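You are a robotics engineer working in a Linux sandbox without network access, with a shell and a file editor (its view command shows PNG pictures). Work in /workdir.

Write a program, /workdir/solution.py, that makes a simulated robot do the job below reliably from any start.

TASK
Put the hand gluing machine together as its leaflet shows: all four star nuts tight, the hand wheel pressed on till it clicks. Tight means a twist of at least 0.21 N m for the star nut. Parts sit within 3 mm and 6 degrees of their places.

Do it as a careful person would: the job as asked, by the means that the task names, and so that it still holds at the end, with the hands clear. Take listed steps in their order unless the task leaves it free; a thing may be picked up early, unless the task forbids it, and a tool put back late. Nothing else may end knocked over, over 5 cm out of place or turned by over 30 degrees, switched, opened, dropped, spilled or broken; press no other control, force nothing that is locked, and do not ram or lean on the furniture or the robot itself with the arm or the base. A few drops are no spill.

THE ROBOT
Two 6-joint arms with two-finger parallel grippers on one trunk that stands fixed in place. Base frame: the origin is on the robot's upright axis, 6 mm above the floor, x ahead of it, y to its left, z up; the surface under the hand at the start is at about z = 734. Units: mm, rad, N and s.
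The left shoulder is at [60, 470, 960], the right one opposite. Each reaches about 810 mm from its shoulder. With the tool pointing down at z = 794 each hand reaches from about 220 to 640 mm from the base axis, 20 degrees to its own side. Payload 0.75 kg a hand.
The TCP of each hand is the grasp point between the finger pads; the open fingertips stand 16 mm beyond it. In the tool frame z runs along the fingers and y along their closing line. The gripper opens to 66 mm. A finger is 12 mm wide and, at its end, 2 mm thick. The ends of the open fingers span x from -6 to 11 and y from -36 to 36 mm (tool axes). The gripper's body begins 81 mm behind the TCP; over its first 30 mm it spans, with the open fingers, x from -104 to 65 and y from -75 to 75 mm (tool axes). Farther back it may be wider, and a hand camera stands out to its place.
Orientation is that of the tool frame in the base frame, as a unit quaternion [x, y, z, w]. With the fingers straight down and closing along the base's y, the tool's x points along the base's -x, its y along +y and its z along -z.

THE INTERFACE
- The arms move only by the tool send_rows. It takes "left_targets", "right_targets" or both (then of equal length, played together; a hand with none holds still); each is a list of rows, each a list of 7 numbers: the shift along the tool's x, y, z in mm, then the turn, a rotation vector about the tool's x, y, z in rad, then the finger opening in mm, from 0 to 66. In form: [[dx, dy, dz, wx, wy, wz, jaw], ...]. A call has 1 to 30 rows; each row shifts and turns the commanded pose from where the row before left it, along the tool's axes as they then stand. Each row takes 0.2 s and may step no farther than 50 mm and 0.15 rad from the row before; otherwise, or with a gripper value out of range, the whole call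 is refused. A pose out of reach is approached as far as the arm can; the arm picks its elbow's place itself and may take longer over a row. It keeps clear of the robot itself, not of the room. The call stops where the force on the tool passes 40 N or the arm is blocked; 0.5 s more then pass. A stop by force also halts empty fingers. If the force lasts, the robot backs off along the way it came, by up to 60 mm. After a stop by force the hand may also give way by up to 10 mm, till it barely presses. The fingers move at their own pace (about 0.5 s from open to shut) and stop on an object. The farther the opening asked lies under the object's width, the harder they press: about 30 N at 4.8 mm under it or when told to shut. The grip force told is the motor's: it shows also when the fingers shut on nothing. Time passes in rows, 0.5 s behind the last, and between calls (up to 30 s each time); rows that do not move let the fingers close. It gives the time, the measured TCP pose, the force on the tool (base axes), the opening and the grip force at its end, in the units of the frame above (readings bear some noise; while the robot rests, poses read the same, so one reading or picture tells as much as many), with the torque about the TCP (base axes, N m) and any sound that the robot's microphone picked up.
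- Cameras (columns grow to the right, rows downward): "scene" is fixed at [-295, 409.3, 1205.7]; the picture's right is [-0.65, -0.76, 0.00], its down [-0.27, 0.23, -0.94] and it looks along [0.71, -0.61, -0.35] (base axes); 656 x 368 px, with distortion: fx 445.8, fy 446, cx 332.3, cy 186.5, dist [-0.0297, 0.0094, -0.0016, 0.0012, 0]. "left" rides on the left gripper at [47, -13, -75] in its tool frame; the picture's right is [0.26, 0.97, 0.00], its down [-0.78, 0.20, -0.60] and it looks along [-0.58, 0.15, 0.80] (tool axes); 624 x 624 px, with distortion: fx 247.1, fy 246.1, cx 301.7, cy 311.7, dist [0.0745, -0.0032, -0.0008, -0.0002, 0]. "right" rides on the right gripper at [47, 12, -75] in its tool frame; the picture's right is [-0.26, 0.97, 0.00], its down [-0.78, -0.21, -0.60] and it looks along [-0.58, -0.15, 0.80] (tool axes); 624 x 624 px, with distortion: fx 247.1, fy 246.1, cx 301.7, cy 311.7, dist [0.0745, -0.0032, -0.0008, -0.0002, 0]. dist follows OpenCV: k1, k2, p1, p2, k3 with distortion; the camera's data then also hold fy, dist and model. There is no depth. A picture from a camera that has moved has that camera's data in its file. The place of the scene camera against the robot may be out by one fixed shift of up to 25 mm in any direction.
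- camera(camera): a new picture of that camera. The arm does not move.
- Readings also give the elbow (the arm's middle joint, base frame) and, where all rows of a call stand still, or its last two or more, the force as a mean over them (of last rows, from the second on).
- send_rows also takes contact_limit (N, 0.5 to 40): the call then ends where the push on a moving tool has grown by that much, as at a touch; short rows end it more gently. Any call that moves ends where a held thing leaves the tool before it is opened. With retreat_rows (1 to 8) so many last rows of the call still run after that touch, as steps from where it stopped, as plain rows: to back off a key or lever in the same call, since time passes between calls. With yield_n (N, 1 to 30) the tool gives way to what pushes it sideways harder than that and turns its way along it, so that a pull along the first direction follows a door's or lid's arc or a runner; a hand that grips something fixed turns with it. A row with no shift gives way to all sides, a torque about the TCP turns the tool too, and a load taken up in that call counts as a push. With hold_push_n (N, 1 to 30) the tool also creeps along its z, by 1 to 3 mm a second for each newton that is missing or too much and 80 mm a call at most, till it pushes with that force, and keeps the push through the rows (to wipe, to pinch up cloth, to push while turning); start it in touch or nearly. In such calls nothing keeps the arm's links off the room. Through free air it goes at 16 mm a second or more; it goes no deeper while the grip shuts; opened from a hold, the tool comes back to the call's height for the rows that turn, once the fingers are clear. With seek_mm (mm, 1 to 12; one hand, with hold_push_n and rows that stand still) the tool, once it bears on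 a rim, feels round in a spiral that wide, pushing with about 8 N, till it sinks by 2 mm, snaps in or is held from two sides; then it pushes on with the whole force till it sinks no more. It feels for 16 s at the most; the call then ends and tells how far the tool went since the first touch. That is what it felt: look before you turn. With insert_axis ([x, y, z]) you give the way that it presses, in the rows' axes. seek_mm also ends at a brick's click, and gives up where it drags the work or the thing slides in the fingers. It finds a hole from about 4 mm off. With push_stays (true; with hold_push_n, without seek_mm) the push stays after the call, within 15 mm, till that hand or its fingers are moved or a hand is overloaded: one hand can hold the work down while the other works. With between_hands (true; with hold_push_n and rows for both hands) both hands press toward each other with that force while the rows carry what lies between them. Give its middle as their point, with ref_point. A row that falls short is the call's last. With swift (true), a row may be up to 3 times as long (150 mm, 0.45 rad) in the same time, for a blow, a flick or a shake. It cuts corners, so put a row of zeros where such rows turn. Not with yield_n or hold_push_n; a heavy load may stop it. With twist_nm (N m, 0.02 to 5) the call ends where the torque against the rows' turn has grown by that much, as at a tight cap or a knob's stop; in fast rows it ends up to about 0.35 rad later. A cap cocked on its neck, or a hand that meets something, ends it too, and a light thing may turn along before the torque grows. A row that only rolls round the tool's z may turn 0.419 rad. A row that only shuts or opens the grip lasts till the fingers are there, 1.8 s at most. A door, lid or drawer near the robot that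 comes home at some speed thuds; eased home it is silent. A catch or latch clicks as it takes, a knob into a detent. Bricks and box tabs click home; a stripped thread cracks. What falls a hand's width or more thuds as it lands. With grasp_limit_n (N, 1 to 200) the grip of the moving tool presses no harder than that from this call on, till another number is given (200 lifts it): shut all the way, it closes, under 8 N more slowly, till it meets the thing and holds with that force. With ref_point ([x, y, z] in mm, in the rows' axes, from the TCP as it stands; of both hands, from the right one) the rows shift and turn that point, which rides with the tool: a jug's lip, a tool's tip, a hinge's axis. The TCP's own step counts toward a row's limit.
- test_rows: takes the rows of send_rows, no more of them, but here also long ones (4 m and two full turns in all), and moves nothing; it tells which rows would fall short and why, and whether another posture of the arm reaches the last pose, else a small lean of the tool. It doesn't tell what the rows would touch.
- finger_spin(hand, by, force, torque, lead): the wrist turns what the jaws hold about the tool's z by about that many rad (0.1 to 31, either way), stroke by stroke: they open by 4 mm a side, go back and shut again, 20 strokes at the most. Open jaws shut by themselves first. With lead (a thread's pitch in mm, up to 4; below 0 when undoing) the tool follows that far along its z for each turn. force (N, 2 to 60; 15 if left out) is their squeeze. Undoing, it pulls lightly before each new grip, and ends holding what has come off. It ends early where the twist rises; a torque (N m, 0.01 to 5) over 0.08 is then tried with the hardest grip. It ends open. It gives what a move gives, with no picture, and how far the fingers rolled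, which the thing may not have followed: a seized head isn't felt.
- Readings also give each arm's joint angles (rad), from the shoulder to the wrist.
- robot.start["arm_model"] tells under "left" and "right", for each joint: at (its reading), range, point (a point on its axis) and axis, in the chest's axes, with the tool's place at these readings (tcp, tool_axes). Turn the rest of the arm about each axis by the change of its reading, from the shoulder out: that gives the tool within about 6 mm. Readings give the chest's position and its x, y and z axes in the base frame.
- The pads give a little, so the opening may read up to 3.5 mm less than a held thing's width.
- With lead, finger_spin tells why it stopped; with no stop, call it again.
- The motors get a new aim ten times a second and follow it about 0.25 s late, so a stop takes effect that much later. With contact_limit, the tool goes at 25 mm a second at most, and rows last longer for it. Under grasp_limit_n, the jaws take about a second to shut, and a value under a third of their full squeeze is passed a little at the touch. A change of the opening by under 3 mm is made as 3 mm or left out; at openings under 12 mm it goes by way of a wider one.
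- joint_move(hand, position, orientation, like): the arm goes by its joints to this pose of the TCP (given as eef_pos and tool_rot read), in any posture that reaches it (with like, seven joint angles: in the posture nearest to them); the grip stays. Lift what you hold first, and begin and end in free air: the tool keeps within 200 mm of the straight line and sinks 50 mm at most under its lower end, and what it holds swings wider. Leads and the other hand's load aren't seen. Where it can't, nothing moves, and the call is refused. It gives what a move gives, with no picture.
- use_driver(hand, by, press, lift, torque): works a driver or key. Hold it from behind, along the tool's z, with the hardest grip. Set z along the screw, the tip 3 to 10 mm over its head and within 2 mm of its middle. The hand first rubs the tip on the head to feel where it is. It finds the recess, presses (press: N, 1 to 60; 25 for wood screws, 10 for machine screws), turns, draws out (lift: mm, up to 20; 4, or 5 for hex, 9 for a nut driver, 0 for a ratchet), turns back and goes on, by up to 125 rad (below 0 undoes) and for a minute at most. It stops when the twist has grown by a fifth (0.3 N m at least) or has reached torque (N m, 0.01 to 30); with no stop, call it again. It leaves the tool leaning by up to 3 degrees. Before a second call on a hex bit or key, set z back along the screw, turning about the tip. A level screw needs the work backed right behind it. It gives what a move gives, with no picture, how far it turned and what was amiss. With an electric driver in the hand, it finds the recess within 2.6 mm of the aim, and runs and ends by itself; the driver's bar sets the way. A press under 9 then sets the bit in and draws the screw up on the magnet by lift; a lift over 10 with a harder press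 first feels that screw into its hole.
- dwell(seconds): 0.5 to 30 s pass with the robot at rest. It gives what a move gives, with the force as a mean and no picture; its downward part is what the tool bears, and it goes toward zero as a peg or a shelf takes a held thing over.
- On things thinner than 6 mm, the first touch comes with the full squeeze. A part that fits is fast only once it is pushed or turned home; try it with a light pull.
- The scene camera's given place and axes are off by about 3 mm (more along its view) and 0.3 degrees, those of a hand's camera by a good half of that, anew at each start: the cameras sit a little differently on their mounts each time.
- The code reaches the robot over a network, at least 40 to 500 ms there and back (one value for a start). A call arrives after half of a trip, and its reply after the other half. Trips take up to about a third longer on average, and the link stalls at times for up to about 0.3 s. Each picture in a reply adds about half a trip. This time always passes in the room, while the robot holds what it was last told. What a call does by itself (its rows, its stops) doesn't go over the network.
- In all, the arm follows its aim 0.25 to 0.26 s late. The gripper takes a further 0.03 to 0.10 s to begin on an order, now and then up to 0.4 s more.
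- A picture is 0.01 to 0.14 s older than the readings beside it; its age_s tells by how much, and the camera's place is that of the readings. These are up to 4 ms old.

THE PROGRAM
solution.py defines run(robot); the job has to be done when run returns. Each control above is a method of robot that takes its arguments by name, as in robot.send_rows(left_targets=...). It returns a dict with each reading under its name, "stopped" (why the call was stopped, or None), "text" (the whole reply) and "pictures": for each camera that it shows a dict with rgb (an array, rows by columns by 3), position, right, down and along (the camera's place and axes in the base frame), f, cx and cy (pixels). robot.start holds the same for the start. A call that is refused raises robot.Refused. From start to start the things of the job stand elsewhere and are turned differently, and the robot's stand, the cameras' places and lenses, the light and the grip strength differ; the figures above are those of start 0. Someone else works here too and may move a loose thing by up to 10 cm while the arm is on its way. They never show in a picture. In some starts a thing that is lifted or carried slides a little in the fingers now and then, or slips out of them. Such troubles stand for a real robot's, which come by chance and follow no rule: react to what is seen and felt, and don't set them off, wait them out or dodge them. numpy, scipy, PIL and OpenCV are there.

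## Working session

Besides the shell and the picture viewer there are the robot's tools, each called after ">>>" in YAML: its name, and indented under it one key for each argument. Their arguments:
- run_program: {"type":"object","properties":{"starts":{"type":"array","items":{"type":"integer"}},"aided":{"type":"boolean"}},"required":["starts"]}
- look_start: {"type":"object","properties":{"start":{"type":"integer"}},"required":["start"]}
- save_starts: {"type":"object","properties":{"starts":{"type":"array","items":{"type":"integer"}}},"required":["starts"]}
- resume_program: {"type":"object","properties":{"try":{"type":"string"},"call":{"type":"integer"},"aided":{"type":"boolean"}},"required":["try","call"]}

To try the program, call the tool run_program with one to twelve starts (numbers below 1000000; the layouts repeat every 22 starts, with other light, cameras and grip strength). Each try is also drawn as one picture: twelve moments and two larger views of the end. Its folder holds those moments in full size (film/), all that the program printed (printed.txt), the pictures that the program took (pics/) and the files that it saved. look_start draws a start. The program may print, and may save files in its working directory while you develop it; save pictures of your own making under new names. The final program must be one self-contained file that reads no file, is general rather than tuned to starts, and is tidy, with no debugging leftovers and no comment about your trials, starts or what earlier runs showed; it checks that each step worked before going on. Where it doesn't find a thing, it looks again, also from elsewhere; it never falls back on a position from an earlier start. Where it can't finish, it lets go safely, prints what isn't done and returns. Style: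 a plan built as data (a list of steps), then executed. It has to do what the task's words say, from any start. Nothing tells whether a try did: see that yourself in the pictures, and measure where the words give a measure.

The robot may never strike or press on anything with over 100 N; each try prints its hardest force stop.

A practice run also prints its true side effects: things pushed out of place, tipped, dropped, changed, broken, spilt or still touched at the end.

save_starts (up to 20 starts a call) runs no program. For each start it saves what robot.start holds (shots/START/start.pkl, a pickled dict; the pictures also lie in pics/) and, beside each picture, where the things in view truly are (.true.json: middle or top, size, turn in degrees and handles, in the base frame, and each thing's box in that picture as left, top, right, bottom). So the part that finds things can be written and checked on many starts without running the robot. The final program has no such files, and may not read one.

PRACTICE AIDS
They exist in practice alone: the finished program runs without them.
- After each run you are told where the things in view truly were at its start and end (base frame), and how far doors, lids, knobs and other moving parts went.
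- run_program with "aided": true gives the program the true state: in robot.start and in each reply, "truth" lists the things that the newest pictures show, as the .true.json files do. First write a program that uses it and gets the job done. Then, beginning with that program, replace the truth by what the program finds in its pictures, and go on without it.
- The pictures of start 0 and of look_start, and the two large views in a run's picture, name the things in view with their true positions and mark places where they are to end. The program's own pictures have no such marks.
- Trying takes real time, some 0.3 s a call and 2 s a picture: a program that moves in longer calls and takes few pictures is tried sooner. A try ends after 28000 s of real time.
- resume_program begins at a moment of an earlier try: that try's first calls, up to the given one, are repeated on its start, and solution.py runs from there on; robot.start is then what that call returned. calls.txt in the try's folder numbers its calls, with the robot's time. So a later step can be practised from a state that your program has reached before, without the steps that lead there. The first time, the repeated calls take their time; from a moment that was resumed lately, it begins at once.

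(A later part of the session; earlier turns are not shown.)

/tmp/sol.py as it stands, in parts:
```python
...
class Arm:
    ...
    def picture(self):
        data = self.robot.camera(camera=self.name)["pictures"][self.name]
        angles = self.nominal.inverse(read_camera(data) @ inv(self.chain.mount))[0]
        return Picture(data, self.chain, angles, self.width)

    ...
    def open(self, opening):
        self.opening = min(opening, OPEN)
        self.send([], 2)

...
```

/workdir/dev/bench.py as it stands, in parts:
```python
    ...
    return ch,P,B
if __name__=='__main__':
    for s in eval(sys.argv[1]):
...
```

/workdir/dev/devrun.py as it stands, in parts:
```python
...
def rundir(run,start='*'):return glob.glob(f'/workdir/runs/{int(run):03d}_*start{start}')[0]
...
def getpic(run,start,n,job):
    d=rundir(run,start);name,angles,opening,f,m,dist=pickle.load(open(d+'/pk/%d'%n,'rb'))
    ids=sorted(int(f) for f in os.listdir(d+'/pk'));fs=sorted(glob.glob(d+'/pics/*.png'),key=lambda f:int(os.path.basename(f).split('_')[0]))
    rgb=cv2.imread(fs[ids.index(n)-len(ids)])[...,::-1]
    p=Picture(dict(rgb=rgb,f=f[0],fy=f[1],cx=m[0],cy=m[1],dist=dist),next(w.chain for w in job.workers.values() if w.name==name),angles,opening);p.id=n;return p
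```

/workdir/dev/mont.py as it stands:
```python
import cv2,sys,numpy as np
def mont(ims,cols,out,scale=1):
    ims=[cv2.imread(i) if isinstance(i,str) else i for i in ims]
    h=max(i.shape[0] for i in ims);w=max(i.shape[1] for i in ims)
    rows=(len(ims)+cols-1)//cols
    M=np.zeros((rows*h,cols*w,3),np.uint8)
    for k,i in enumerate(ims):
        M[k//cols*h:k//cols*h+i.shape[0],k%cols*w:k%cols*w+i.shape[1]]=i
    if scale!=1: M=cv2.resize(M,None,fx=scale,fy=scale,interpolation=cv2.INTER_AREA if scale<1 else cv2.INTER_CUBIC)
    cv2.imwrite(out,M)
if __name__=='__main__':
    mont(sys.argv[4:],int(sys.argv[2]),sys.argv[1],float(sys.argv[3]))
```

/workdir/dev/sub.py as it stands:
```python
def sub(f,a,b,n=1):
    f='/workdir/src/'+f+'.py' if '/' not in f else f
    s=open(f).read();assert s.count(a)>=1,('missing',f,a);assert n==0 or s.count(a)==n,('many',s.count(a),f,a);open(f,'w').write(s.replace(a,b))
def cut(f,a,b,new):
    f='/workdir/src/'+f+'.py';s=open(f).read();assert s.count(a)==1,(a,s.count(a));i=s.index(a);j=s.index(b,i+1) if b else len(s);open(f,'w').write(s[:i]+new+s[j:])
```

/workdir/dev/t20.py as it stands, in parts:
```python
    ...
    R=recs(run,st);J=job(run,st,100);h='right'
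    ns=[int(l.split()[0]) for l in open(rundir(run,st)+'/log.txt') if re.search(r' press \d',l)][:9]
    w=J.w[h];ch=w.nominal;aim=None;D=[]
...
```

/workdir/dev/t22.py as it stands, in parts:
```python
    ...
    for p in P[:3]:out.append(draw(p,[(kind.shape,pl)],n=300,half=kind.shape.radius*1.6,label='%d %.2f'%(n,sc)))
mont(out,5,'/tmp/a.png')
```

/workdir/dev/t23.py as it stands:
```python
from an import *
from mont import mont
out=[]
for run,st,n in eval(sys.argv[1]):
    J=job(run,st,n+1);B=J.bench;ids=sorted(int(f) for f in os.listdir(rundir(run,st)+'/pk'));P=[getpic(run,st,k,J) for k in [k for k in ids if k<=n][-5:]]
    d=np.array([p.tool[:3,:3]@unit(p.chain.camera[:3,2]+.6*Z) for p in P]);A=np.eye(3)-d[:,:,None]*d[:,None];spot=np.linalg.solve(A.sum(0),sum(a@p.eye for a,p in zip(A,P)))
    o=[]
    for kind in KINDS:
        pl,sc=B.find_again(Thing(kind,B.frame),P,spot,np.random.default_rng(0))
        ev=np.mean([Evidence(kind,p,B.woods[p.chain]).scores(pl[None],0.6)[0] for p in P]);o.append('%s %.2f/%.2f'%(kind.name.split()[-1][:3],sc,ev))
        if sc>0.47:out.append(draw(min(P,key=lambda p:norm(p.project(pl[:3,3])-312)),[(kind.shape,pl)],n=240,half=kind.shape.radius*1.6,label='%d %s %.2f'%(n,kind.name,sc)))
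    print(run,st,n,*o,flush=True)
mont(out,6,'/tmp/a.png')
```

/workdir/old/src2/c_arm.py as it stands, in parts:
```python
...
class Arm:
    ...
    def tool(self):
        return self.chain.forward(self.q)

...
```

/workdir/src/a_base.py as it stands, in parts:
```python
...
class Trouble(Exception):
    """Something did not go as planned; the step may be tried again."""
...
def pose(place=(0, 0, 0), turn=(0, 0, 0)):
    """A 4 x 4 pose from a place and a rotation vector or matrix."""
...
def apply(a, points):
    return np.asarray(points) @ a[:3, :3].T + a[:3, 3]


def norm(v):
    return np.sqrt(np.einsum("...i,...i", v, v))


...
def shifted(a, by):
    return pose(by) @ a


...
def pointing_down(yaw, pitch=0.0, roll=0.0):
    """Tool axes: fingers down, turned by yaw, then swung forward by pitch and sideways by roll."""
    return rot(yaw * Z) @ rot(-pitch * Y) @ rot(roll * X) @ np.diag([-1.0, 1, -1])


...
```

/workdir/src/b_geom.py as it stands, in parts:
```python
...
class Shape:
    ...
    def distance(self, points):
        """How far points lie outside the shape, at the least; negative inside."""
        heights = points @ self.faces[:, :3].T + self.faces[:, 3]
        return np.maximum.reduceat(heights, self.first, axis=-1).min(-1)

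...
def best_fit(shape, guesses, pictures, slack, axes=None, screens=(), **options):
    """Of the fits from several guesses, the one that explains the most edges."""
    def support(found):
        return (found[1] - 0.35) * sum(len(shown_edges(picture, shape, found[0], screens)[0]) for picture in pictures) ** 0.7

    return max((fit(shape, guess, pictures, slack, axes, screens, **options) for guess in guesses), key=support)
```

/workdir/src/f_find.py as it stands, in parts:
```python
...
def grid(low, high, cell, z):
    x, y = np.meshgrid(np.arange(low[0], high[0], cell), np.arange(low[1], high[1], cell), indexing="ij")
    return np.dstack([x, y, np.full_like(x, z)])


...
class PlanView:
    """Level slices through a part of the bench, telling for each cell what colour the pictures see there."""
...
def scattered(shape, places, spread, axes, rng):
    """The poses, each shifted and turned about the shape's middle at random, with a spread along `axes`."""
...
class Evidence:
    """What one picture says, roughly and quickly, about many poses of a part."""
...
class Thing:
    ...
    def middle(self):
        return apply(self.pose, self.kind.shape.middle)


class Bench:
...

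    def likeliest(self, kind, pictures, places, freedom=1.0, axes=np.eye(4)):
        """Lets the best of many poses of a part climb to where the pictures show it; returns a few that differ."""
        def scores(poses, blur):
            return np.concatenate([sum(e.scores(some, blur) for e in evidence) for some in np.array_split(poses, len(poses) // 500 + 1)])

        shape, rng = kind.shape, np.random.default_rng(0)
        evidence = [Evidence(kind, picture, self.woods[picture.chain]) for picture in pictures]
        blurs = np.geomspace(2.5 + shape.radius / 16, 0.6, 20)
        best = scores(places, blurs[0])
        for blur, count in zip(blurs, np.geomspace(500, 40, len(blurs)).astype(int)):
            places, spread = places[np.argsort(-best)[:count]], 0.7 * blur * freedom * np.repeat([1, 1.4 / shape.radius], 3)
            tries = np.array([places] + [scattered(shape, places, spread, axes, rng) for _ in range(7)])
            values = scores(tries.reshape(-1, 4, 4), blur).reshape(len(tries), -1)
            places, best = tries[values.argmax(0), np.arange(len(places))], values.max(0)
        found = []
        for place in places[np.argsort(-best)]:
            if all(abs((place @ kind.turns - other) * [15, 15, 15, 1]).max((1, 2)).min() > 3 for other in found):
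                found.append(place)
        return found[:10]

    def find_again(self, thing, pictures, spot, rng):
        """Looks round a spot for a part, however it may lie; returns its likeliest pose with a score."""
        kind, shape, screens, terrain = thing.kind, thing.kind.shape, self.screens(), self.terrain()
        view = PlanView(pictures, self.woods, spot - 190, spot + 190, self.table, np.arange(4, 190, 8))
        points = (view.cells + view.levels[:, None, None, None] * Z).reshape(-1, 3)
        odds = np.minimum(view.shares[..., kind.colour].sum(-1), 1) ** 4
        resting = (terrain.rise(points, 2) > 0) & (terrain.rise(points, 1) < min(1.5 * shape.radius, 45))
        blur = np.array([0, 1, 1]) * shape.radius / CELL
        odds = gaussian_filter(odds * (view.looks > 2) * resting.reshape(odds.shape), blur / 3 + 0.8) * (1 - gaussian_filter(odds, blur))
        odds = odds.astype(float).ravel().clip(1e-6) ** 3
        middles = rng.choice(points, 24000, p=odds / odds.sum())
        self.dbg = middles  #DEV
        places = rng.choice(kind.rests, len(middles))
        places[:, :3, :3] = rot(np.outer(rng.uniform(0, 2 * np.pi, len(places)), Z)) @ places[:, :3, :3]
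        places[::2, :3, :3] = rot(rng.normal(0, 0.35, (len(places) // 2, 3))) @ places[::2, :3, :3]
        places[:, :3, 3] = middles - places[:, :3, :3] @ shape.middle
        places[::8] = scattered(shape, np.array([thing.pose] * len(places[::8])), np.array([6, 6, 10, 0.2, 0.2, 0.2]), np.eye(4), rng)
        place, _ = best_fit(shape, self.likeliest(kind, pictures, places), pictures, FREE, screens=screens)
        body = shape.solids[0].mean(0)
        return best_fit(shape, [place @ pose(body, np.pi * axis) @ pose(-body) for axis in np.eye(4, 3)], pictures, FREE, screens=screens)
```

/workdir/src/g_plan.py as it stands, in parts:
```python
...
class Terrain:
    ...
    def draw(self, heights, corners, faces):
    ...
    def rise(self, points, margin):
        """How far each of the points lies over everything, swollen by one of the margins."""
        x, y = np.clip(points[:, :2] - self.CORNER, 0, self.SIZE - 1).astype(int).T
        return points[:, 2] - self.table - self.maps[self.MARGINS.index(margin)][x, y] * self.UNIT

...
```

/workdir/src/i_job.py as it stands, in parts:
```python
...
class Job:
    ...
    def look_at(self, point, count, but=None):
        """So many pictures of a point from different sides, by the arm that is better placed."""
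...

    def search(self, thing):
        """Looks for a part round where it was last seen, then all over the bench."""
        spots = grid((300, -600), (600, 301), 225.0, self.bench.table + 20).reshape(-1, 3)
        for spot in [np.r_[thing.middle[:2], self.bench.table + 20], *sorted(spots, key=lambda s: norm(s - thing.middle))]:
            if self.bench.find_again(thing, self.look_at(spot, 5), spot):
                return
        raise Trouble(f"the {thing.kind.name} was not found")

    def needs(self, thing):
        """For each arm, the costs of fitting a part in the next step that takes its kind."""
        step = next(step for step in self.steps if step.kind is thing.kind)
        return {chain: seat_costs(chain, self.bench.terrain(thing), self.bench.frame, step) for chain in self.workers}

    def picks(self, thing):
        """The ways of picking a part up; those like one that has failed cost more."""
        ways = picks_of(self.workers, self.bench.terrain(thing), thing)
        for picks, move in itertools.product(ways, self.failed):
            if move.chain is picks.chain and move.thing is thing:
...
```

View /tmp/a.png

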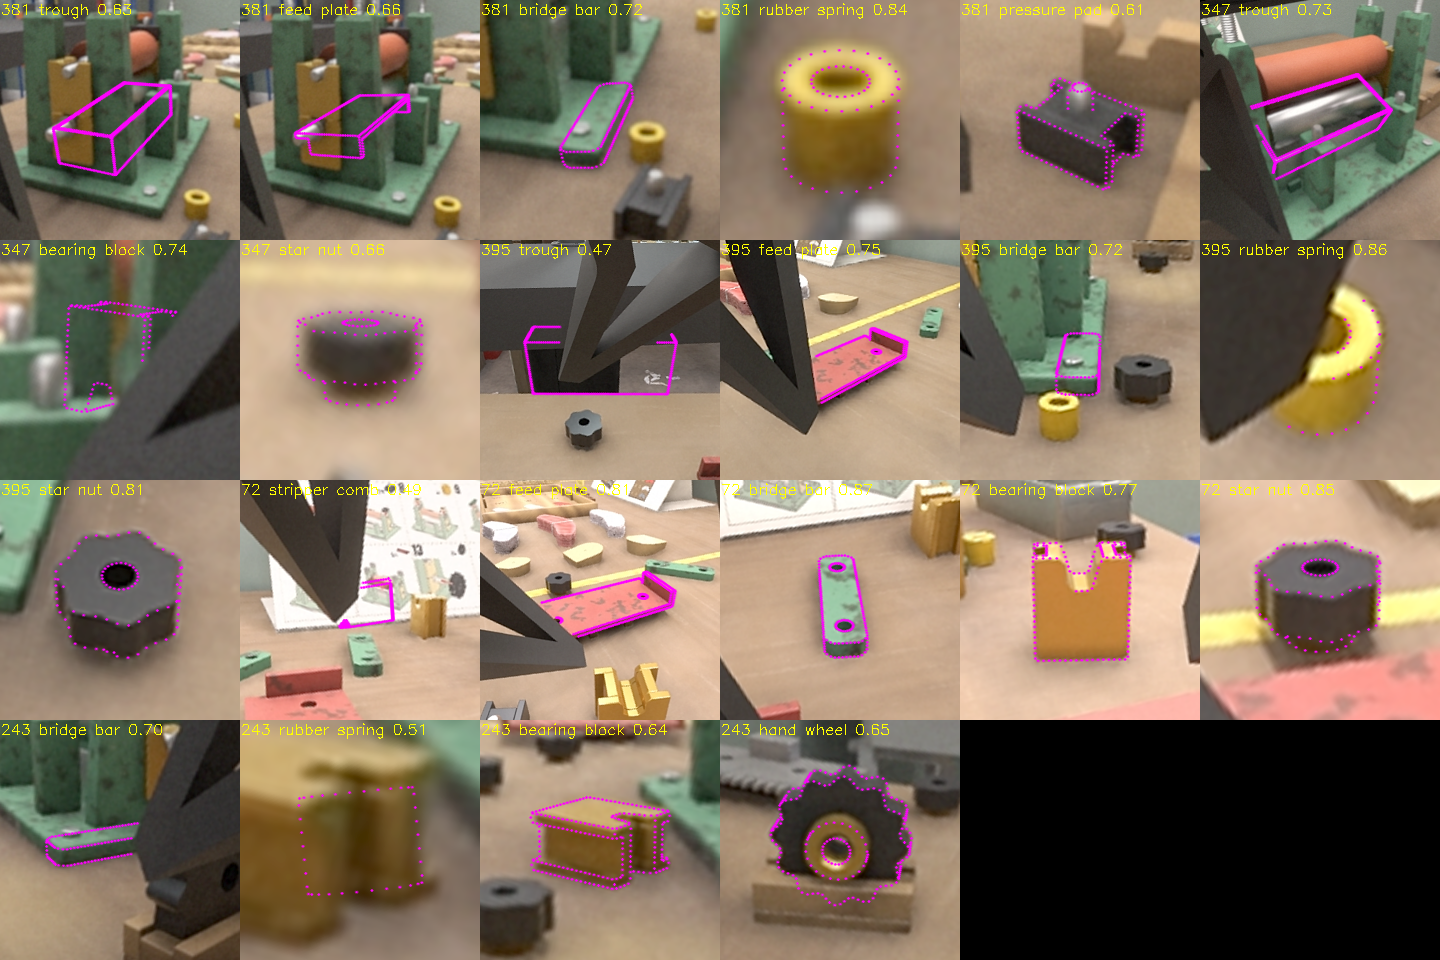

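```bash
cd /workdir/dev; cat > /tmp/e.py <<'EOF'
from sub import *
cut('f_find','    def likeliest(',None,'''    def likeliest(self, kind, pictures, places, freedom=1.0, axes=np.eye(4)):
        """Lets the best of many poses of a part climb to where the pictures show it; returns a few that differ."""
        def scores(poses, blur):
            new = (norm((poses[:, :3, :3] @ shape.middle + poses[:, :3, 3])[:, None] - known) > 12).all(1)
            return new * np.concatenate([np.mean([e.scores(some, blur) for e in evidence], 0)
                                         for some in np.array_split(poses, len(poses) // 500 + 1)])

        shape, rng = kind.shape, np.random.default_rng(0)
        known = np.reshape([thing.middle for thing in self.things], (-1, 3))
        evidence = [Evidence(kind, picture, self.woods[picture.chain]) for picture in pictures]
        blurs = np.geomspace(2.5 + shape.radius / 16, 0.6, 20)
        best = scores(places, blurs[0])
        for blur, count in zip(blurs, np.geomspace(500, 40, len(blurs)).astype(int)):
            places, spread = places[np.argsort(-best)[:count]], 0.7 * blur * freedom * np.repeat([1, 1.4 / shape.radius], 3)
            tries = np.array([places] + [scattered(shape, places, spread, axes, rng) for _ in range(7)])
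            values = scores(tries.reshape(-1, 4, 4), blur).reshape(len(tries), -1)
            places, best = tries[values.argmax(0), np.arange(len(places))], values.max(0)
        found = []
        self.ev = best.max()  #DEV
        for place in places[np.argsort(-best)[:(best > max(0.3, 0.8 * best.max())).sum()]]:
            if all(abs((place @ kind.turns - other) * [15, 15, 15, 1]).max((1, 2)).min() > 3 for other in found):
                found.append(place)
        return found[:10]

    def has_room(self, shape, place):
        """Whether a shape can be at a pose without cutting into the bench or anything on it."""
        inner = apply(place, np.vstack([(solid + solid.mean(0)) / 2 for solid in shape.solids]))
        outer = apply(place, shape.edges[:, 0])
        return outer[:, 2].min() > self.table - 4 and not any(
            (other.distance(apply(inv(at), inner)) < 0).mean() > 0.25 or other.distance(apply(inv(at), outer)).min() < -3
            for other, at in [(FRAME, self.frame), *((thing.kind.shape, thing.pose) for thing in self.things)])

    def find_again(self, thing, pictures, spot, rng):
        """Looks round a spot for a part, however it may lie; returns its likeliest pose with a score."""
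        kind, shape, screens, terrain = thing.kind, thing.kind.shape, self.screens(), self.terrain()
        view = PlanView(pictures, self.woods, spot - 190, spot + 190, self.table, np.arange(4, 190, 8))
        points = (view.cells + view.levels[:, None, None, None] * Z).reshape(-1, 3)
        odds = np.minimum(view.shares[..., kind.colour].sum(-1), 1) ** 4
        resting = (terrain.rise(points, 2) > 0) & (terrain.rise(points, 1) < min(1.5 * shape.radius, 45))
        blur = np.array([0, 1, 1]) * shape.radius / CELL
        odds = gaussian_filter(odds * (view.looks > 2) * resting.reshape(odds.shape), blur / 3 + 0.8) * (1 - gaussian_filter(odds, blur))
        odds = odds.astype(float).ravel().clip(1e-6) ** 3
        places = rng.choice(kind.rests, 24000)
        places[:, :3, :3] = rot(np.outer(rng.uniform(0, 2 * np.pi, len(places)), Z)) @ places[:, :3, :3]
        places[::2, :3, :3] = rot(rng.normal(0, 0.35, (len(places) // 2, 3))) @ places[::2, :3, :3]
        places[:, :3, 3] = rng.choice(points, len(places), p=odds / odds.sum()) - places[:, :3, :3] @ shape.middle
        places[::8] = scattered(shape, np.array([thing.pose] * len(places[::8])), FREE, np.eye(4), rng)
        guesses = [guess for guess in self.likeliest(kind, pictures, places) if self.has_room(shape, guess)]
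        if not guesses:
            return thing.pose, 0.0
        place, _ = best_fit(shape, guesses, pictures, FREE, screens=screens)
        body = shape.solids[0].mean(0)
        flips = [place @ pose(body, np.pi * axis) @ pose(-body) for axis in np.eye(4, 3)]
        place, score = best_fit(shape, flips, pictures, FREE, screens=screens)
        return place, score * self.has_room(shape, place)
''')
cut('i_job','    def search(','    def needs','''    def search(self, thing):
        """Looks for a part round where it was last seen, then all over the bench, and once more closely at what it finds."""
        bench, proof = self.bench, max(thing.kind.proof, 0.48)
        spots = grid((300, -600), (600, 301), 225.0, bench.table + 20).reshape(-1, 3)
        last = thing.middle - (bench.terrain().rise(thing.middle[None], 13) - 20) * Z
        for spot in [last, *sorted(spots, key=lambda spot: norm(spot - last))]:
            place, score = bench.find_again(thing, self.look_at(spot, 5), spot, self.rng)
            found = Thing(thing.kind, place)
            log("SEARCH", thing.kind.name, spot, found.middle, place[2, :3] * 10, "%.2f %.2f" % (score, bench.ev))  #DEV
            if score > proof - 0.1 and (score < proof + 0.12 or norm(found.middle - spot) > 110):
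                found.pose, score = bench.find_again(found, self.look_at(found.middle, 4), found.middle, self.rng)
                log("SEARCH2", found.middle, found.pose[2, :3] * 10, "%.2f %.2f" % (score, bench.ev))  #DEV
            if score > proof:
                return bench.things.append(found)
        raise Trouble(f"the {thing.kind.name} was not found")

''')
EOF
PYTHONPATH=. python /tmp/e.py; sed -i '/for m in B.dbg/,+2d' t22.py; sed -i 's/mont(out,5/mont(out,4/' t22.py
OMP_NUM_THREADS=1 python t22.py "[(22,6,448,PAD),(22,8,381,PAD),(22,8,347,PAD),(21,0,1020,NUT),(22,5,525,BAR,1),(21,0,395,SPRING),(22,10,243,BLOCK),(22,9,1146,WHEEL),(22,4,72,BLOCK)]" | grep -v removed &
OMP_NUM_THREADS=1 python t23.py "[(22,8,381),(22,8,347),(21,0,395),(22,4,72),(22,10,243)]"; wait
```

```text
22 8 381 tro 0.00/0.13 com 0.00/0.11 rol 0.00/0.09 pla 0.00/0.09 rol 0.00/0.11 bar 0.00/0.12 spr 0.00/0.12 blo 0.00/0.10 whe 0.00/0.12 pad 0.00/0.11 nut 0.00/0.13
22 6 448 pressure pad [ 567.4 -336.3  759.2] [-0. -4.  9.] 0.72 3s
22 6 448 pressure pad [ 567.4 -336.3  759.2] [-0. -4.  9.] 0.72 7s
22 8 381 pressure pad [ 559.2 -389.7  746.8] [-0. -0. 10.] 0.61 3s
22 8 381 pressure pad [ 559.2 -389.7  746.8] [-0. -0. 10.] 0.61 6s
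22 8 347 pressure pad [ 332.4 -179.1  746.1] [ 5.  0. -9.] 0.58 3s
22 8 347 pressure pad [ 332.4 -179.1  746.1] [ 5.  0. -9.] 0.58 6s
21 0 1020 star nut [ 479.8 -415.8  748.7] [-7.  1.  7.] 0.72 3s
21 0 1020 star nut [ 479.5 -415.2  749.3] [ 6. -4.  7.] 0.73 6s
22 5 525 bridge bar [405.6  -1.7 742.6] [-0.  0. 10.] 0.88 3s
22 5 525 bridge bar [405.6  -1.7 742.6] [-0.  0. 10.] 0.88 6s
21 0 395 rubber spring [373.4 -59.  744.1] [-0. -0. 10.] 0.86 3s
21 0 395 rubber spring [373.4 -59.  744.1] [-0.  0. 10.] 0.86 6s
22 10 243 bearing block [ 310.8 -383.2  752.9] [ -0. -10.  -0.] 0.64 3s
22 10 243 bearing block [ 310.8 -383.2  752.9] [ -0. -10.  -0.] 0.64 6s
22 9 1146 hand wheel [ 235.3 -347.5  750.7] [  0. -10.  -0.] 0.78 3s
22 9 1146 hand wheel [ 235.3 -347.5  750.7] [ -0. -10.   0.] 0.78 6s
22 4 72 bearing block [407.1  12.7 760.8] [-0.  0. 10.] 0.77 3s
22 4 72 bearing block [407.1  12.7 760.8] [-0.  0. 10.] 0.77 6s
22 8 347 tro 0.00/0.14 com 0.00/0.10 rol 0.00/0.10 pla 0.00/0.09 rol 0.00/0.10 bar 0.43/0.40 spr 0.00/0.10 blo 0.00/0.10 whe 0.00/0.12 pad 0.00/0.13 nut 0.00/0.11
21 0 395 tro 0.46/0.32 com 0.34/0.22 rol 0.00/0.14 pla 0.63/0.37 rol 0.00/0.14 bar 0.41/0.31 spr 0.00/0.14 blo 0.00/0.14 whe 0.00/0.13 pad 0.00/0.14 nut 0.00/0.14
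22 4 72 tro 0.00/0.13 com 0.55/0.26 rol 0.00/0.12 pla 0.00/0.61 rol 0.00/0.13 bar 0.00/0.15 spr 0.00/0.12 blo 0.00/0.15 whe 0.37/0.29 pad 0.39/0.26 nut 0.00/0.14
22 10 243 tro 0.00/0.13 com 0.00/0.13 rol 0.00/0.12 pla 0.00/0.12 rol 0.00/0.13 bar 0.00/0.14 spr 0.00/0.13 blo 0.00/0.48 whe 0.00/0.13 pad 0.00/0.14 nut 0.00/0.14
```

```bash
cd /workdir/dev; cat > inh.py <<'EOF'
from an import *
import re
def nums(s):return np.array([float(x) for x in re.findall(r'-?\d+\.?\d*',s)])
def holdsof(run,st):
    "call number, kind, held after the measurement, score, rough"
    out=[]
    for l in open(rundir(run,st)+'/log.txt'):
        n=int(l[:4])
        if ' MOVE ' in l:
            kind=next(k for k in KINDS if l[10:].startswith(k.name));v=nums(l[l.index('['):l.index(']')]);g=pose(v[:3],rot(v[3:]*DEG)@pointing_down(0));rough='rough' in l;k=0
        elif ' gripped ' in l:
            s=nums(l[l.index('['):l.index(']')]);held=inv(g@pose(s[:3]*[1,0,1],s[3:]*DEG*Y))
            if rough:held=shifted(held,-Y*apply(held,kind.shape.middle)*(kind is not BAR))
        elif ' in hand ' in l:
            s=nums(l[l.index('['):]);prior=held;held=pose(held[:3,3]+s[:3],rot(s[3:6]*DEG)@held[:3,:3]);out.append((n,kind,held,s[6],rough and k==0,prior,s[:6]));k+=1
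    return out
if __name__=='__main__':
    A=[(r,s,*h) for r,s in eval(sys.argv[1]) for h in holdsof(r,s)]
    for k in KINDS:
        v=sorted((a[5],a[1],a[2]) for a in A if a[3] is k);print(k.name,len(v),'median',v[len(v)//2][0],v[:6])
EOF
OMP_NUM_THREADS=1 python inh.py "[(21,0),(21,2)]+[(22,s) for s in range(3,11)]"
```

```text
trough 33 median 0.81 [(np.float64(0.74), 4, 147), (np.float64(0.74), 10, 144), (np.float64(0.76), 3, 159), (np.float64(0.78), 0, 121), (np.float64(0.78), 2, 192), (np.float64(0.78), 2, 196)]
stripper comb 15 median 0.83 [(np.float64(0.79), 8, 979), (np.float64(0.79), 8, 982), (np.float64(0.79), 9, 1006), (np.float64(0.81), 8, 986), (np.float64(0.81), 9, 1002), (np.float64(0.82), 10, 1081)]
rubber roller 27 median 0.87 [(np.float64(0.81), 5, 300), (np.float64(0.81), 8, 281), (np.float64(0.82), 10, 504), (np.float64(0.83), 4, 308), (np.float64(0.83), 7, 298), (np.float64(0.83), 8, 277)]
feed plate 15 median 0.87 [(np.float64(0.81), 8, 1013), (np.float64(0.82), 7, 1006), (np.float64(0.83), 8, 1006), (np.float64(0.84), 8, 1009), (np.float64(0.85), 7, 1010), (np.float64(0.86), 7, 1003)]
steel roller 30 median 0.74 [(np.float64(0.57), 8, 146), (np.float64(0.59), 5, 160), (np.float64(0.62), 10, 170), (np.float64(0.63), 0, 144), (np.float64(0.63), 6, 168), (np.float64(0.64), 3, 186)]
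bridge bar 72 median 0.79 [(np.float64(0.71), 8, 514), (np.float64(0.72), 8, 568), (np.float64(0.73), 5, 540), (np.float64(0.73), 5, 543), (np.float64(0.73), 5, 547), (np.float64(0.74), 8, 510)]
rubber spring 62 median 0.7 [(np.float64(0.56), 5, 455), (np.float64(0.6), 9, 513), (np.float64(0.63), 4, 393), (np.float64(0.63), 7, 433), (np.float64(0.64), 9, 506), (np.float64(0.65), 5, 448)]
bearing block 183 median 0.77 [(np.float64(0.24), 3, 215), (np.float64(0.51), 3, 250), (np.float64(0.52), 3, 284), (np.float64(0.53), 3, 247), (np.float64(0.55), 3, 286), (np.float64(0.58), 3, 254)]
hand wheel 29 median 0.77 [(np.float64(0.22), 9, 1127), (np.float64(0.27), 9, 1192), (np.float64(0.31), 9, 1124), (np.float64(0.34), 9, 1194), (np.float64(0.35), 9, 1196), (np.float64(0.35), 9, 1198)]
pressure pad 62 median 0.78 [(np.float64(0.66), 0, 297), (np.float64(0.67), 0, 315), (np.float64(0.67), 7, 324), (np.float64(0.68), 0, 318), (np.float64(0.68), 0, 322), (np.float64(0.68), 5, 388)]
star nut 100 median 0.8 [(np.float64(0.67), 8, 802), (np.float64(0.68), 7, 760), (np.float64(0.69), 8, 806), (np.float64(0.69), 8, 891), (np.float64(0.69), 9, 826), (np.float64(0.69), 9, 830)]
```

```bash
cd /workdir/dev; cat > t24.py <<'EOF'
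from inh import *
from mont import mont
SNUG=np.array([2, 0.7, 2, 0.015, 0.06, 0.015]);SLID=np.array([7, 0.7, 7, 0.02, 0.35, 0.02])
rng=np.random.default_rng(1);res={};out=[];T=[0,0]
for r,s in eval(sys.argv[1]):
    for n,kind,held,sc,rough,prior,d in holdsof(r,s)[::int(sys.argv[2])]:
        J=job(r,s,n);B=J.bench;p=getpic(r,s,n,J);shape=kind.shape;axes=p.tool@pose(PADS);true=p.tool@held
        B.things=[t for t in B.things if t.fitted or t.kind is not kind];scr=B.screens()
        def err(pl):
            return min(norm(apply(pl@t,shape.corners)-apply(true,shape.corners)).max() for t in kind.turns) if len(kind.turns)<20 else max(norm(apply(pl,v)-apply(true,v)) for v in ([0*Z,15*Z] if kind is SPRING else [90*Y,-90*Y]))
        for pert in (0,1):
            c=pert*rng.uniform(-1,1,6)*[10,0,10,0,.4,0];pr=axes@pose(c[:3],c[3:])@inv(axes)@true
            a=fit(shape,pr,[p],SNUG,axes,scr);t=time.time()
            G=scattered(shape,np.array([pr]*3000),SLID,axes,rng)
            b=max([fit(shape,g,[p],SLID,axes,scr,prior=pr) for g in [pr]+B.likeliest(kind,[p],G,SLID/np.repeat([7,.35],3),axes)[:5]],key=SCORE);T[0]+=time.time()-t;T[1]+=1
            f=b if b[1]>a[1]+.04 else a
            res.setdefault((kind.name,pert),[]).append(err(f[0]))
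            if err(f[0])>2.5:print(s,n,kind.name,pert,'logged %.2f snug %.2f wide %.2f err %.1f'%(sc,a[1],b[1],err(f[0])));out+=[draw(p,[(shape,q)],n=240,label='%d %.2f'%(n,v)) for q,v in ((true,sc),f)]
for k,v in sorted(res.items()):print(k,len(v),'median %.1f max %.1f'%(np.median(v),max(v)),(np.array(v)>2.5).sum())
print(T[0]/T[1]);out and mont(out[:36],6,'/tmp/a.png')
EOF
rm -f /tmp/a.png; OMP_NUM_THREADS=1 python t24.py "[(22,3),(22,8),(22,9)]" 2
```

```text
3 155 trough 0 logged 0.83 snug 0.34 wide 0.43 err 46.4
3 155 trough 1 logged 0.83 snug 0.31 wide 0.45 err 48.3
3 163 trough 0 logged 0.79 snug 0.16 wide 0.36 err 61.3
3 163 trough 1 logged 0.79 snug 0.27 wide 0.35 err 15.2
3 215 bearing block 1 logged 0.24 snug 0.18 wide 0.18 err 15.0
3 250 bearing block 0 logged 0.51 snug 0.52 wide 0.74 err 14.1
3 250 bearing block 1 logged 0.51 snug 0.41 wide 0.73 err 14.1
3 281 bearing block 0 logged 0.82 snug 0.78 wide 0.85 err 4.3
3 281 bearing block 1 logged 0.82 snug 0.57 wide 0.86 err 4.4
3 286 bearing block 1 logged 0.55 snug 0.38 wide 0.49 err 17.9
8 115 trough 0 logged 0.85 snug 0.40 wide 0.44 err 33.1
8 115 trough 1 logged 0.85 snug 0.17 wide 0.47 err 34.9
8 122 trough 0 logged 0.87 snug 0.47 wide 0.59 err 10.7
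8 122 trough 1 logged 0.87 snug 0.32 wide 0.57 err 12.4
8 464 rubber spring 1 logged 0.69 snug 0.32 wide 0.72 err 3.2
8 1009 feed plate 1 logged 0.84 snug 0.28 wide 0.47 err 44.9
9 145 trough 0 logged 0.78 snug 0.21 wide 0.34 err 17.4
9 145 trough 1 logged 0.78 snug 0.16 wide 0.44 err 59.0
9 152 trough 0 logged 0.79 snug 0.16 wide 0.37 err 21.4
9 152 trough 1 logged 0.79 snug 0.10 wide 0.09 err 27.1
9 1124 hand wheel 0 logged 0.31 snug 0.31 wide 0.72 err 25.7
9 1124 hand wheel 1 logged 0.31 snug 0.22 wide 0.73 err 25.7
9 1194 hand wheel 0 logged 0.34 snug 0.35 wide 0.53 err 17.4
9 1194 hand wheel 1 logged 0.34 snug 0.14 wide 0.53 err 17.4
9 1198 hand wheel 0 logged 0.35 snug 0.32 wide 0.70 err 15.7
9 1198 hand wheel 1 logged 0.35 snug 0.63 wide 0.66 err 13.5
('bearing block', 0) 28 median 0.2 max 14.1 2
('bearing block', 1) 28 median 0.3 max 17.9 4
('bridge bar', 0) 10 median 0.2 max 0.5 0
('bridge bar', 1) 10 median 0.2 max 0.7 0
('feed plate', 0) 2 median 0.1 max 0.1 0
('feed plate', 1) 2 median 22.5 max 44.9 1
('hand wheel', 0) 11 median 0.2 max 25.7 3
('hand wheel', 1) 11 median 0.2 max 25.7 3
('pressure pad', 0) 8 median 0.2 max 0.6 0
('pressure pad', 1) 8 median 0.3 max 0.9 0
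('rubber roller', 0) 3 median 0.2 max 0.7 0
('rubber roller', 1) 3 median 0.8 max 1.2 0
('rubber spring', 0) 6 median 0.4 max 0.7 0
('rubber spring', 1) 6 median 1.0 max 3.2 1
('star nut', 0) 12 median 0.1 max 0.3 0
('star nut', 1) 12 median 0.3 max 1.4 0
('steel roller', 0) 3 median 0.2 max 0.3 0
('steel roller', 1) 3 median 0.2 max 0.4 0
('stripper comb', 0) 4 median 0.1 max 0.2 0
('stripper comb', 1) 4 median 0.2 max 0.3 0
('trough', 0) 6 median 27.2 max 61.3 6
('trough', 1) 6 median 31.0 max 59.0 6
0.3703631854826404
```

View /tmp/a.png

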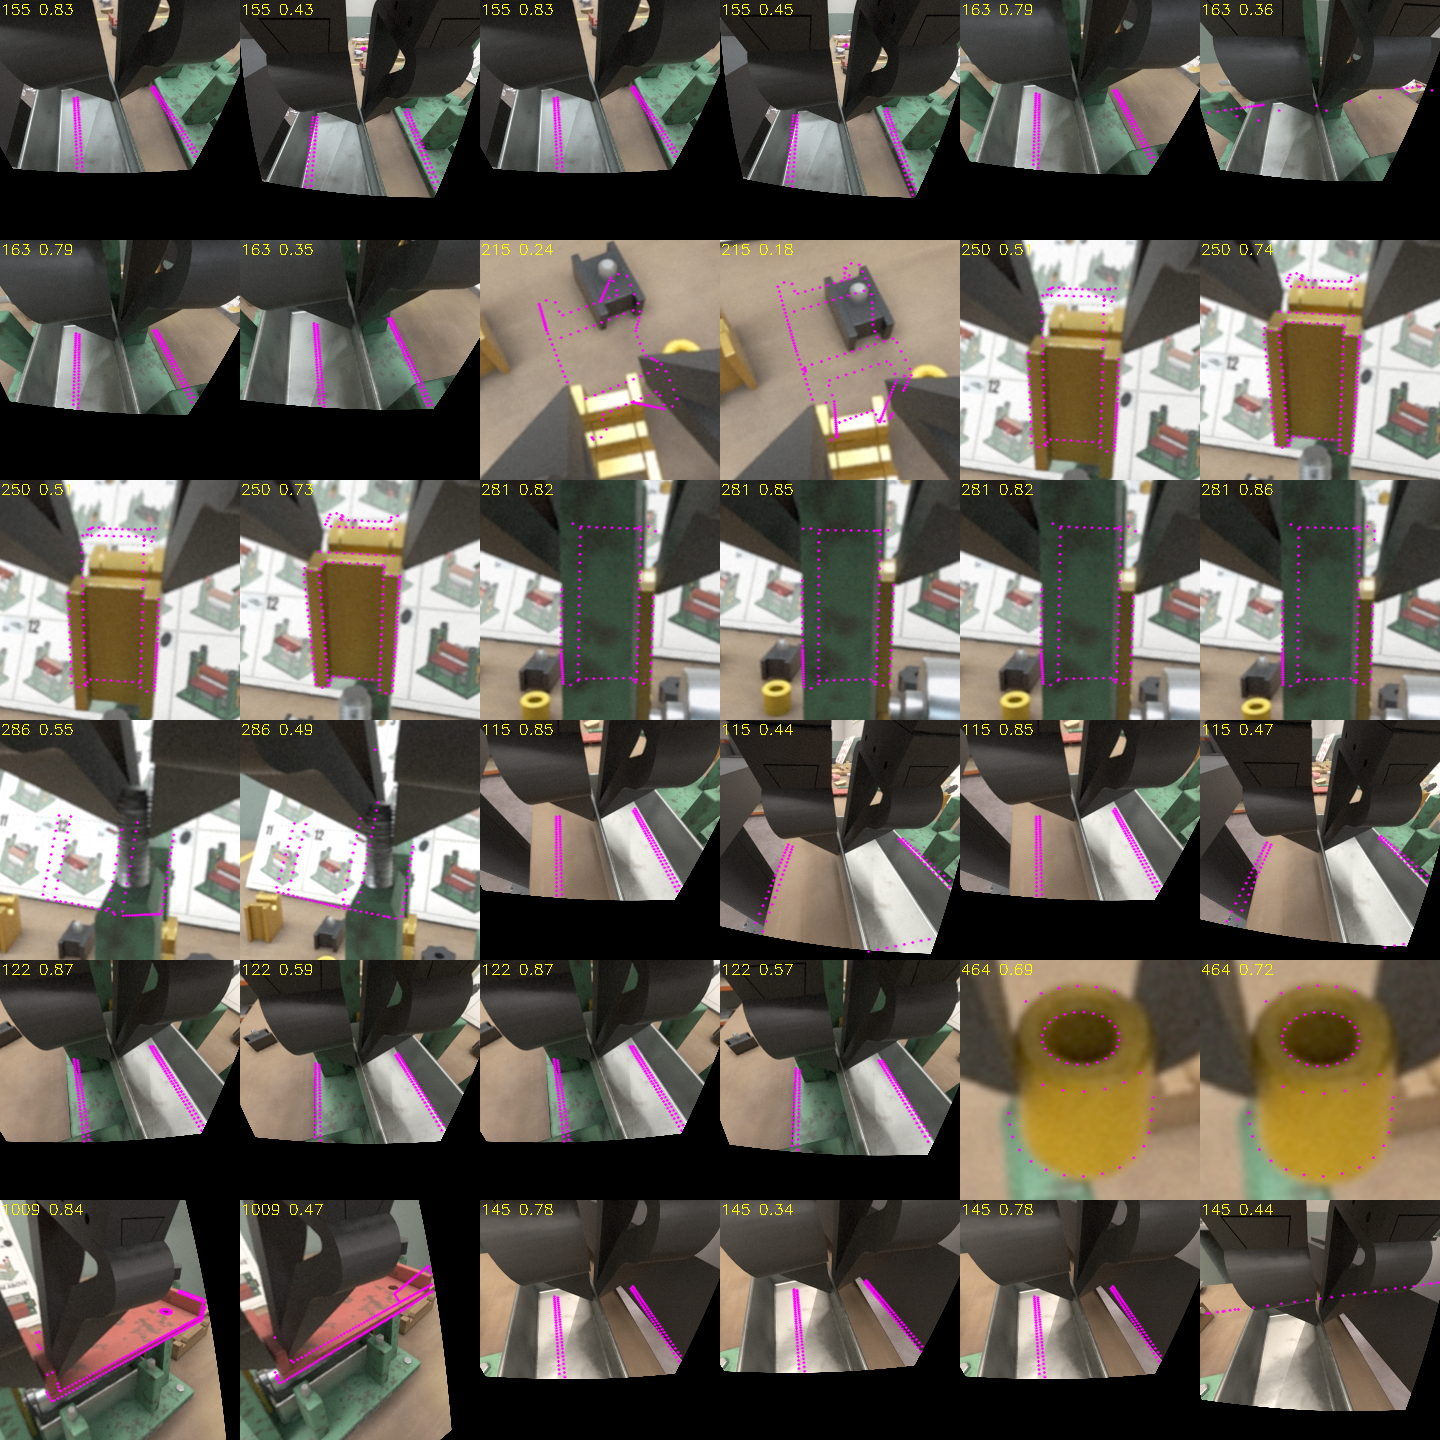

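```bash
cd /workdir/dev; sed -i "s/rough='rough' in l/rough=' rough' in l/" inh.py; for s in 7 8; do grep -A70 "MOVE hand wheel clicked" ../runs/022_start$s/log.txt | grep -E "MOVE|insert|press|SEAT|STOP" | sed 's/  */ /g' | cut -c1-170; done; grep -h gripped ../runs/022_start*/log.txt | awk '{print $4, $3}' | sort -n | awk '{if($1!=p){printf "\n%s:",$1;p=$1;n=0} if(n++%4==0)printf " %s",$2}' | cut -c1-120; echo; grep -h -E "MOVE star nut tight|sweep" ../runs/022_start{7,8}/log.txt | sed 's/  */ /g; s/.*stud//' | paste - - | cut -c1-150
```

```text
1020 MOVE hand wheel clicked onto the shaft right cost 2.0 drop 0.0 [ 0. -1.2 13.4 15.7 -15.7 89. ] t 1919.5
1043 insert aim 18.8 at 20.4 [ -2. -20.4 0.2 0. 0.8 -0.2]
1044 insert aim 4.4 at 9.4 [ 1.7 -9.4 0.6 -0.3 -0.2 -0.3]
1045 insert aim 2.4 at 8.6 [ 1.8 -8.6 1.1 -0.3 -0.2 -0.1]
1046 insert aim 1.6 at 7.8 [ 1.5 -7.8 1.3 -0.4 -0.1 -0.1]
1047 insert aim 0.8 at 6.8 [ 1.7 -6.8 0.7 -0.4 -0.4 -0.2]
1048 insert aim -0.2 at 4.7 [ 1.5 -4.7 1.7 -0.8 -0.2 0.3]
1049 insert aim -1.5 at 2.7 [ 1. -2.7 2. -0.3 -0.6 -0.2]
1050 press 8 h 1.4 [-7.9, -12.9, 5.7] 
1051 press 11 h 0.9 [-10.9, -15.4, 8.7] 
1052 press 14 h 0.2 [-11.6, -19.5, 8.2] 
1053 press 17 h 0.1 [-11.4, -22.1, 11.2] 
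1054 press 20 h -0.0 [-12.5, -23.9, 11.1] 
1055 press 23 h -1.9 [-15.9, -25.5, 10.9] 
1056 press 26 h -2.9 [-14.2, -24.1, 11.4] 
1057 press 29 h -5.5 [-13.2, -24.0, 9.8] snap
1061 SEAT hand wheel [ 1.2 0.7 0.4 -0.1 -0. 1.3] 0.66
1024 MOVE hand wheel clicked onto the shaft right cost 2.0 drop 0.0 [ 0. -1.2 13.4 15.7 -15.7 89. ] t 2307.0
1048 insert aim 18.6 at 21.3 [ 0.6 -21.3 -0.7 -0.1 0.1 0. ]
1049 insert aim 14.3 at 19.9 [ 1.3 -19.9 -0.6 -0.2 -0.1 -0.1]
1050 insert aim 12.9 at 17.1 [ 0.2 -17.1 0.2 -0.2 -0. -0.3]
1051 insert aim 10.1 at 13.2 [ 1.2 -13.2 1.4 -0.2 -0.2 -0. ]
1052 insert aim 6.2 at 10.9 [ 1.4 -10.9 0.9 -0.2 -0.1 0.1]
1053 insert aim 3.9 at 7.1 [ 1.1 -7.1 0.5 -0.1 -0.3 0.2]
1054 insert aim 0.1 at 3.1 [ 1. -3.1 0.3 -0.1 -0.2 -0.3]
1055 insert aim -1.5 at 1.9 [ 0.8 -1.9 0.4 -0.1 -0.2 -0.1]
1056 press 8 h 0.7 [-4.0, -5.6, -3.0] 
1057 press 11 h -0.0 [-10.3, -9.5, 5.8] 
1058 press 14 h -0.1 [-10.4, -12.7, 5.7] 
1059 press 17 h -0.2 [-11.6, -14.8, 7.8] 
1060 press 20 h -0.4 [-12.2, -16.3, 8.7] 
1061 press 23 h -1.6 [-15.8, -19.2, 12.9] snap
1065 SEAT hand wheel [ 1.1 1. 0.3 -0. 0. -0.1] 0.63

2.6: 2.2 2.4
4.5: 4.6
9.0: 6.4
11.0: 11.5
18: 14.6 15.0 15.1 15.4
22: 21.2 21.3 21.4 21.4 21.4 21.4
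22.8: 21.8 21.8 21.9 21.9 21.9 22.8 22.8 22.8 22.8 22.9 22.9 23.0 23.0 23.0
24.0: 21.3
27.0: 22.8
29: 0.0 27.6 27.9 28.4 28.7 28.8
35.4: 32.6 35.4 35.4 35.4 35.5 35.5
40: 39.2 39.3 39.4 39.4
55.4: 55.0 55.1
60.0: 15.0

 right cost 1.3 drop 0.0 [ 0. 0. 18.5 0. 0. 90. ] t 878.5	 561 sweep 1 24
 right cost 1.2 drop 0.0 [ 0. 0. 25. 0. 0. 90.] t 1115.3	 681 sweep 9 16
 right cost 1.3 drop 0.0 [ 0. 1.9 24.8 -7.9 7.9 89.8] t 1326.2	 766 sweep 8 17
 right cost 1.1 drop 0.0 [ 0. 0. 25. 0. 0. 90.] t 1536.9	 right cost 2.7 drop 0.0 [ 0. -5.5 23.5 23.5 23.5 -87.8] t 1599.4
 899 sweep 22 4	 right cost 1.1 drop 0.0 [ 0. 0. 25. 0. 0. 90.] t 1182.2
 605 sweep 9 16	 right cost 1.2 drop 0.0 [ 0. 1.9 24.8 -7.9 7.9 89.8] t 1470.7
 725 sweep 9 16	 right cost 1.5 drop 0.0 [ 0. 3.8 24.3 -15.7 15.7 89. ] t 1705.0
 811 sweep 8 18	 right cost 2.1 drop 0.0 [ 0. 3.8 24.3 -15.7 15.7 89. ] t 1947.3
 903 sweep 8 18	
```

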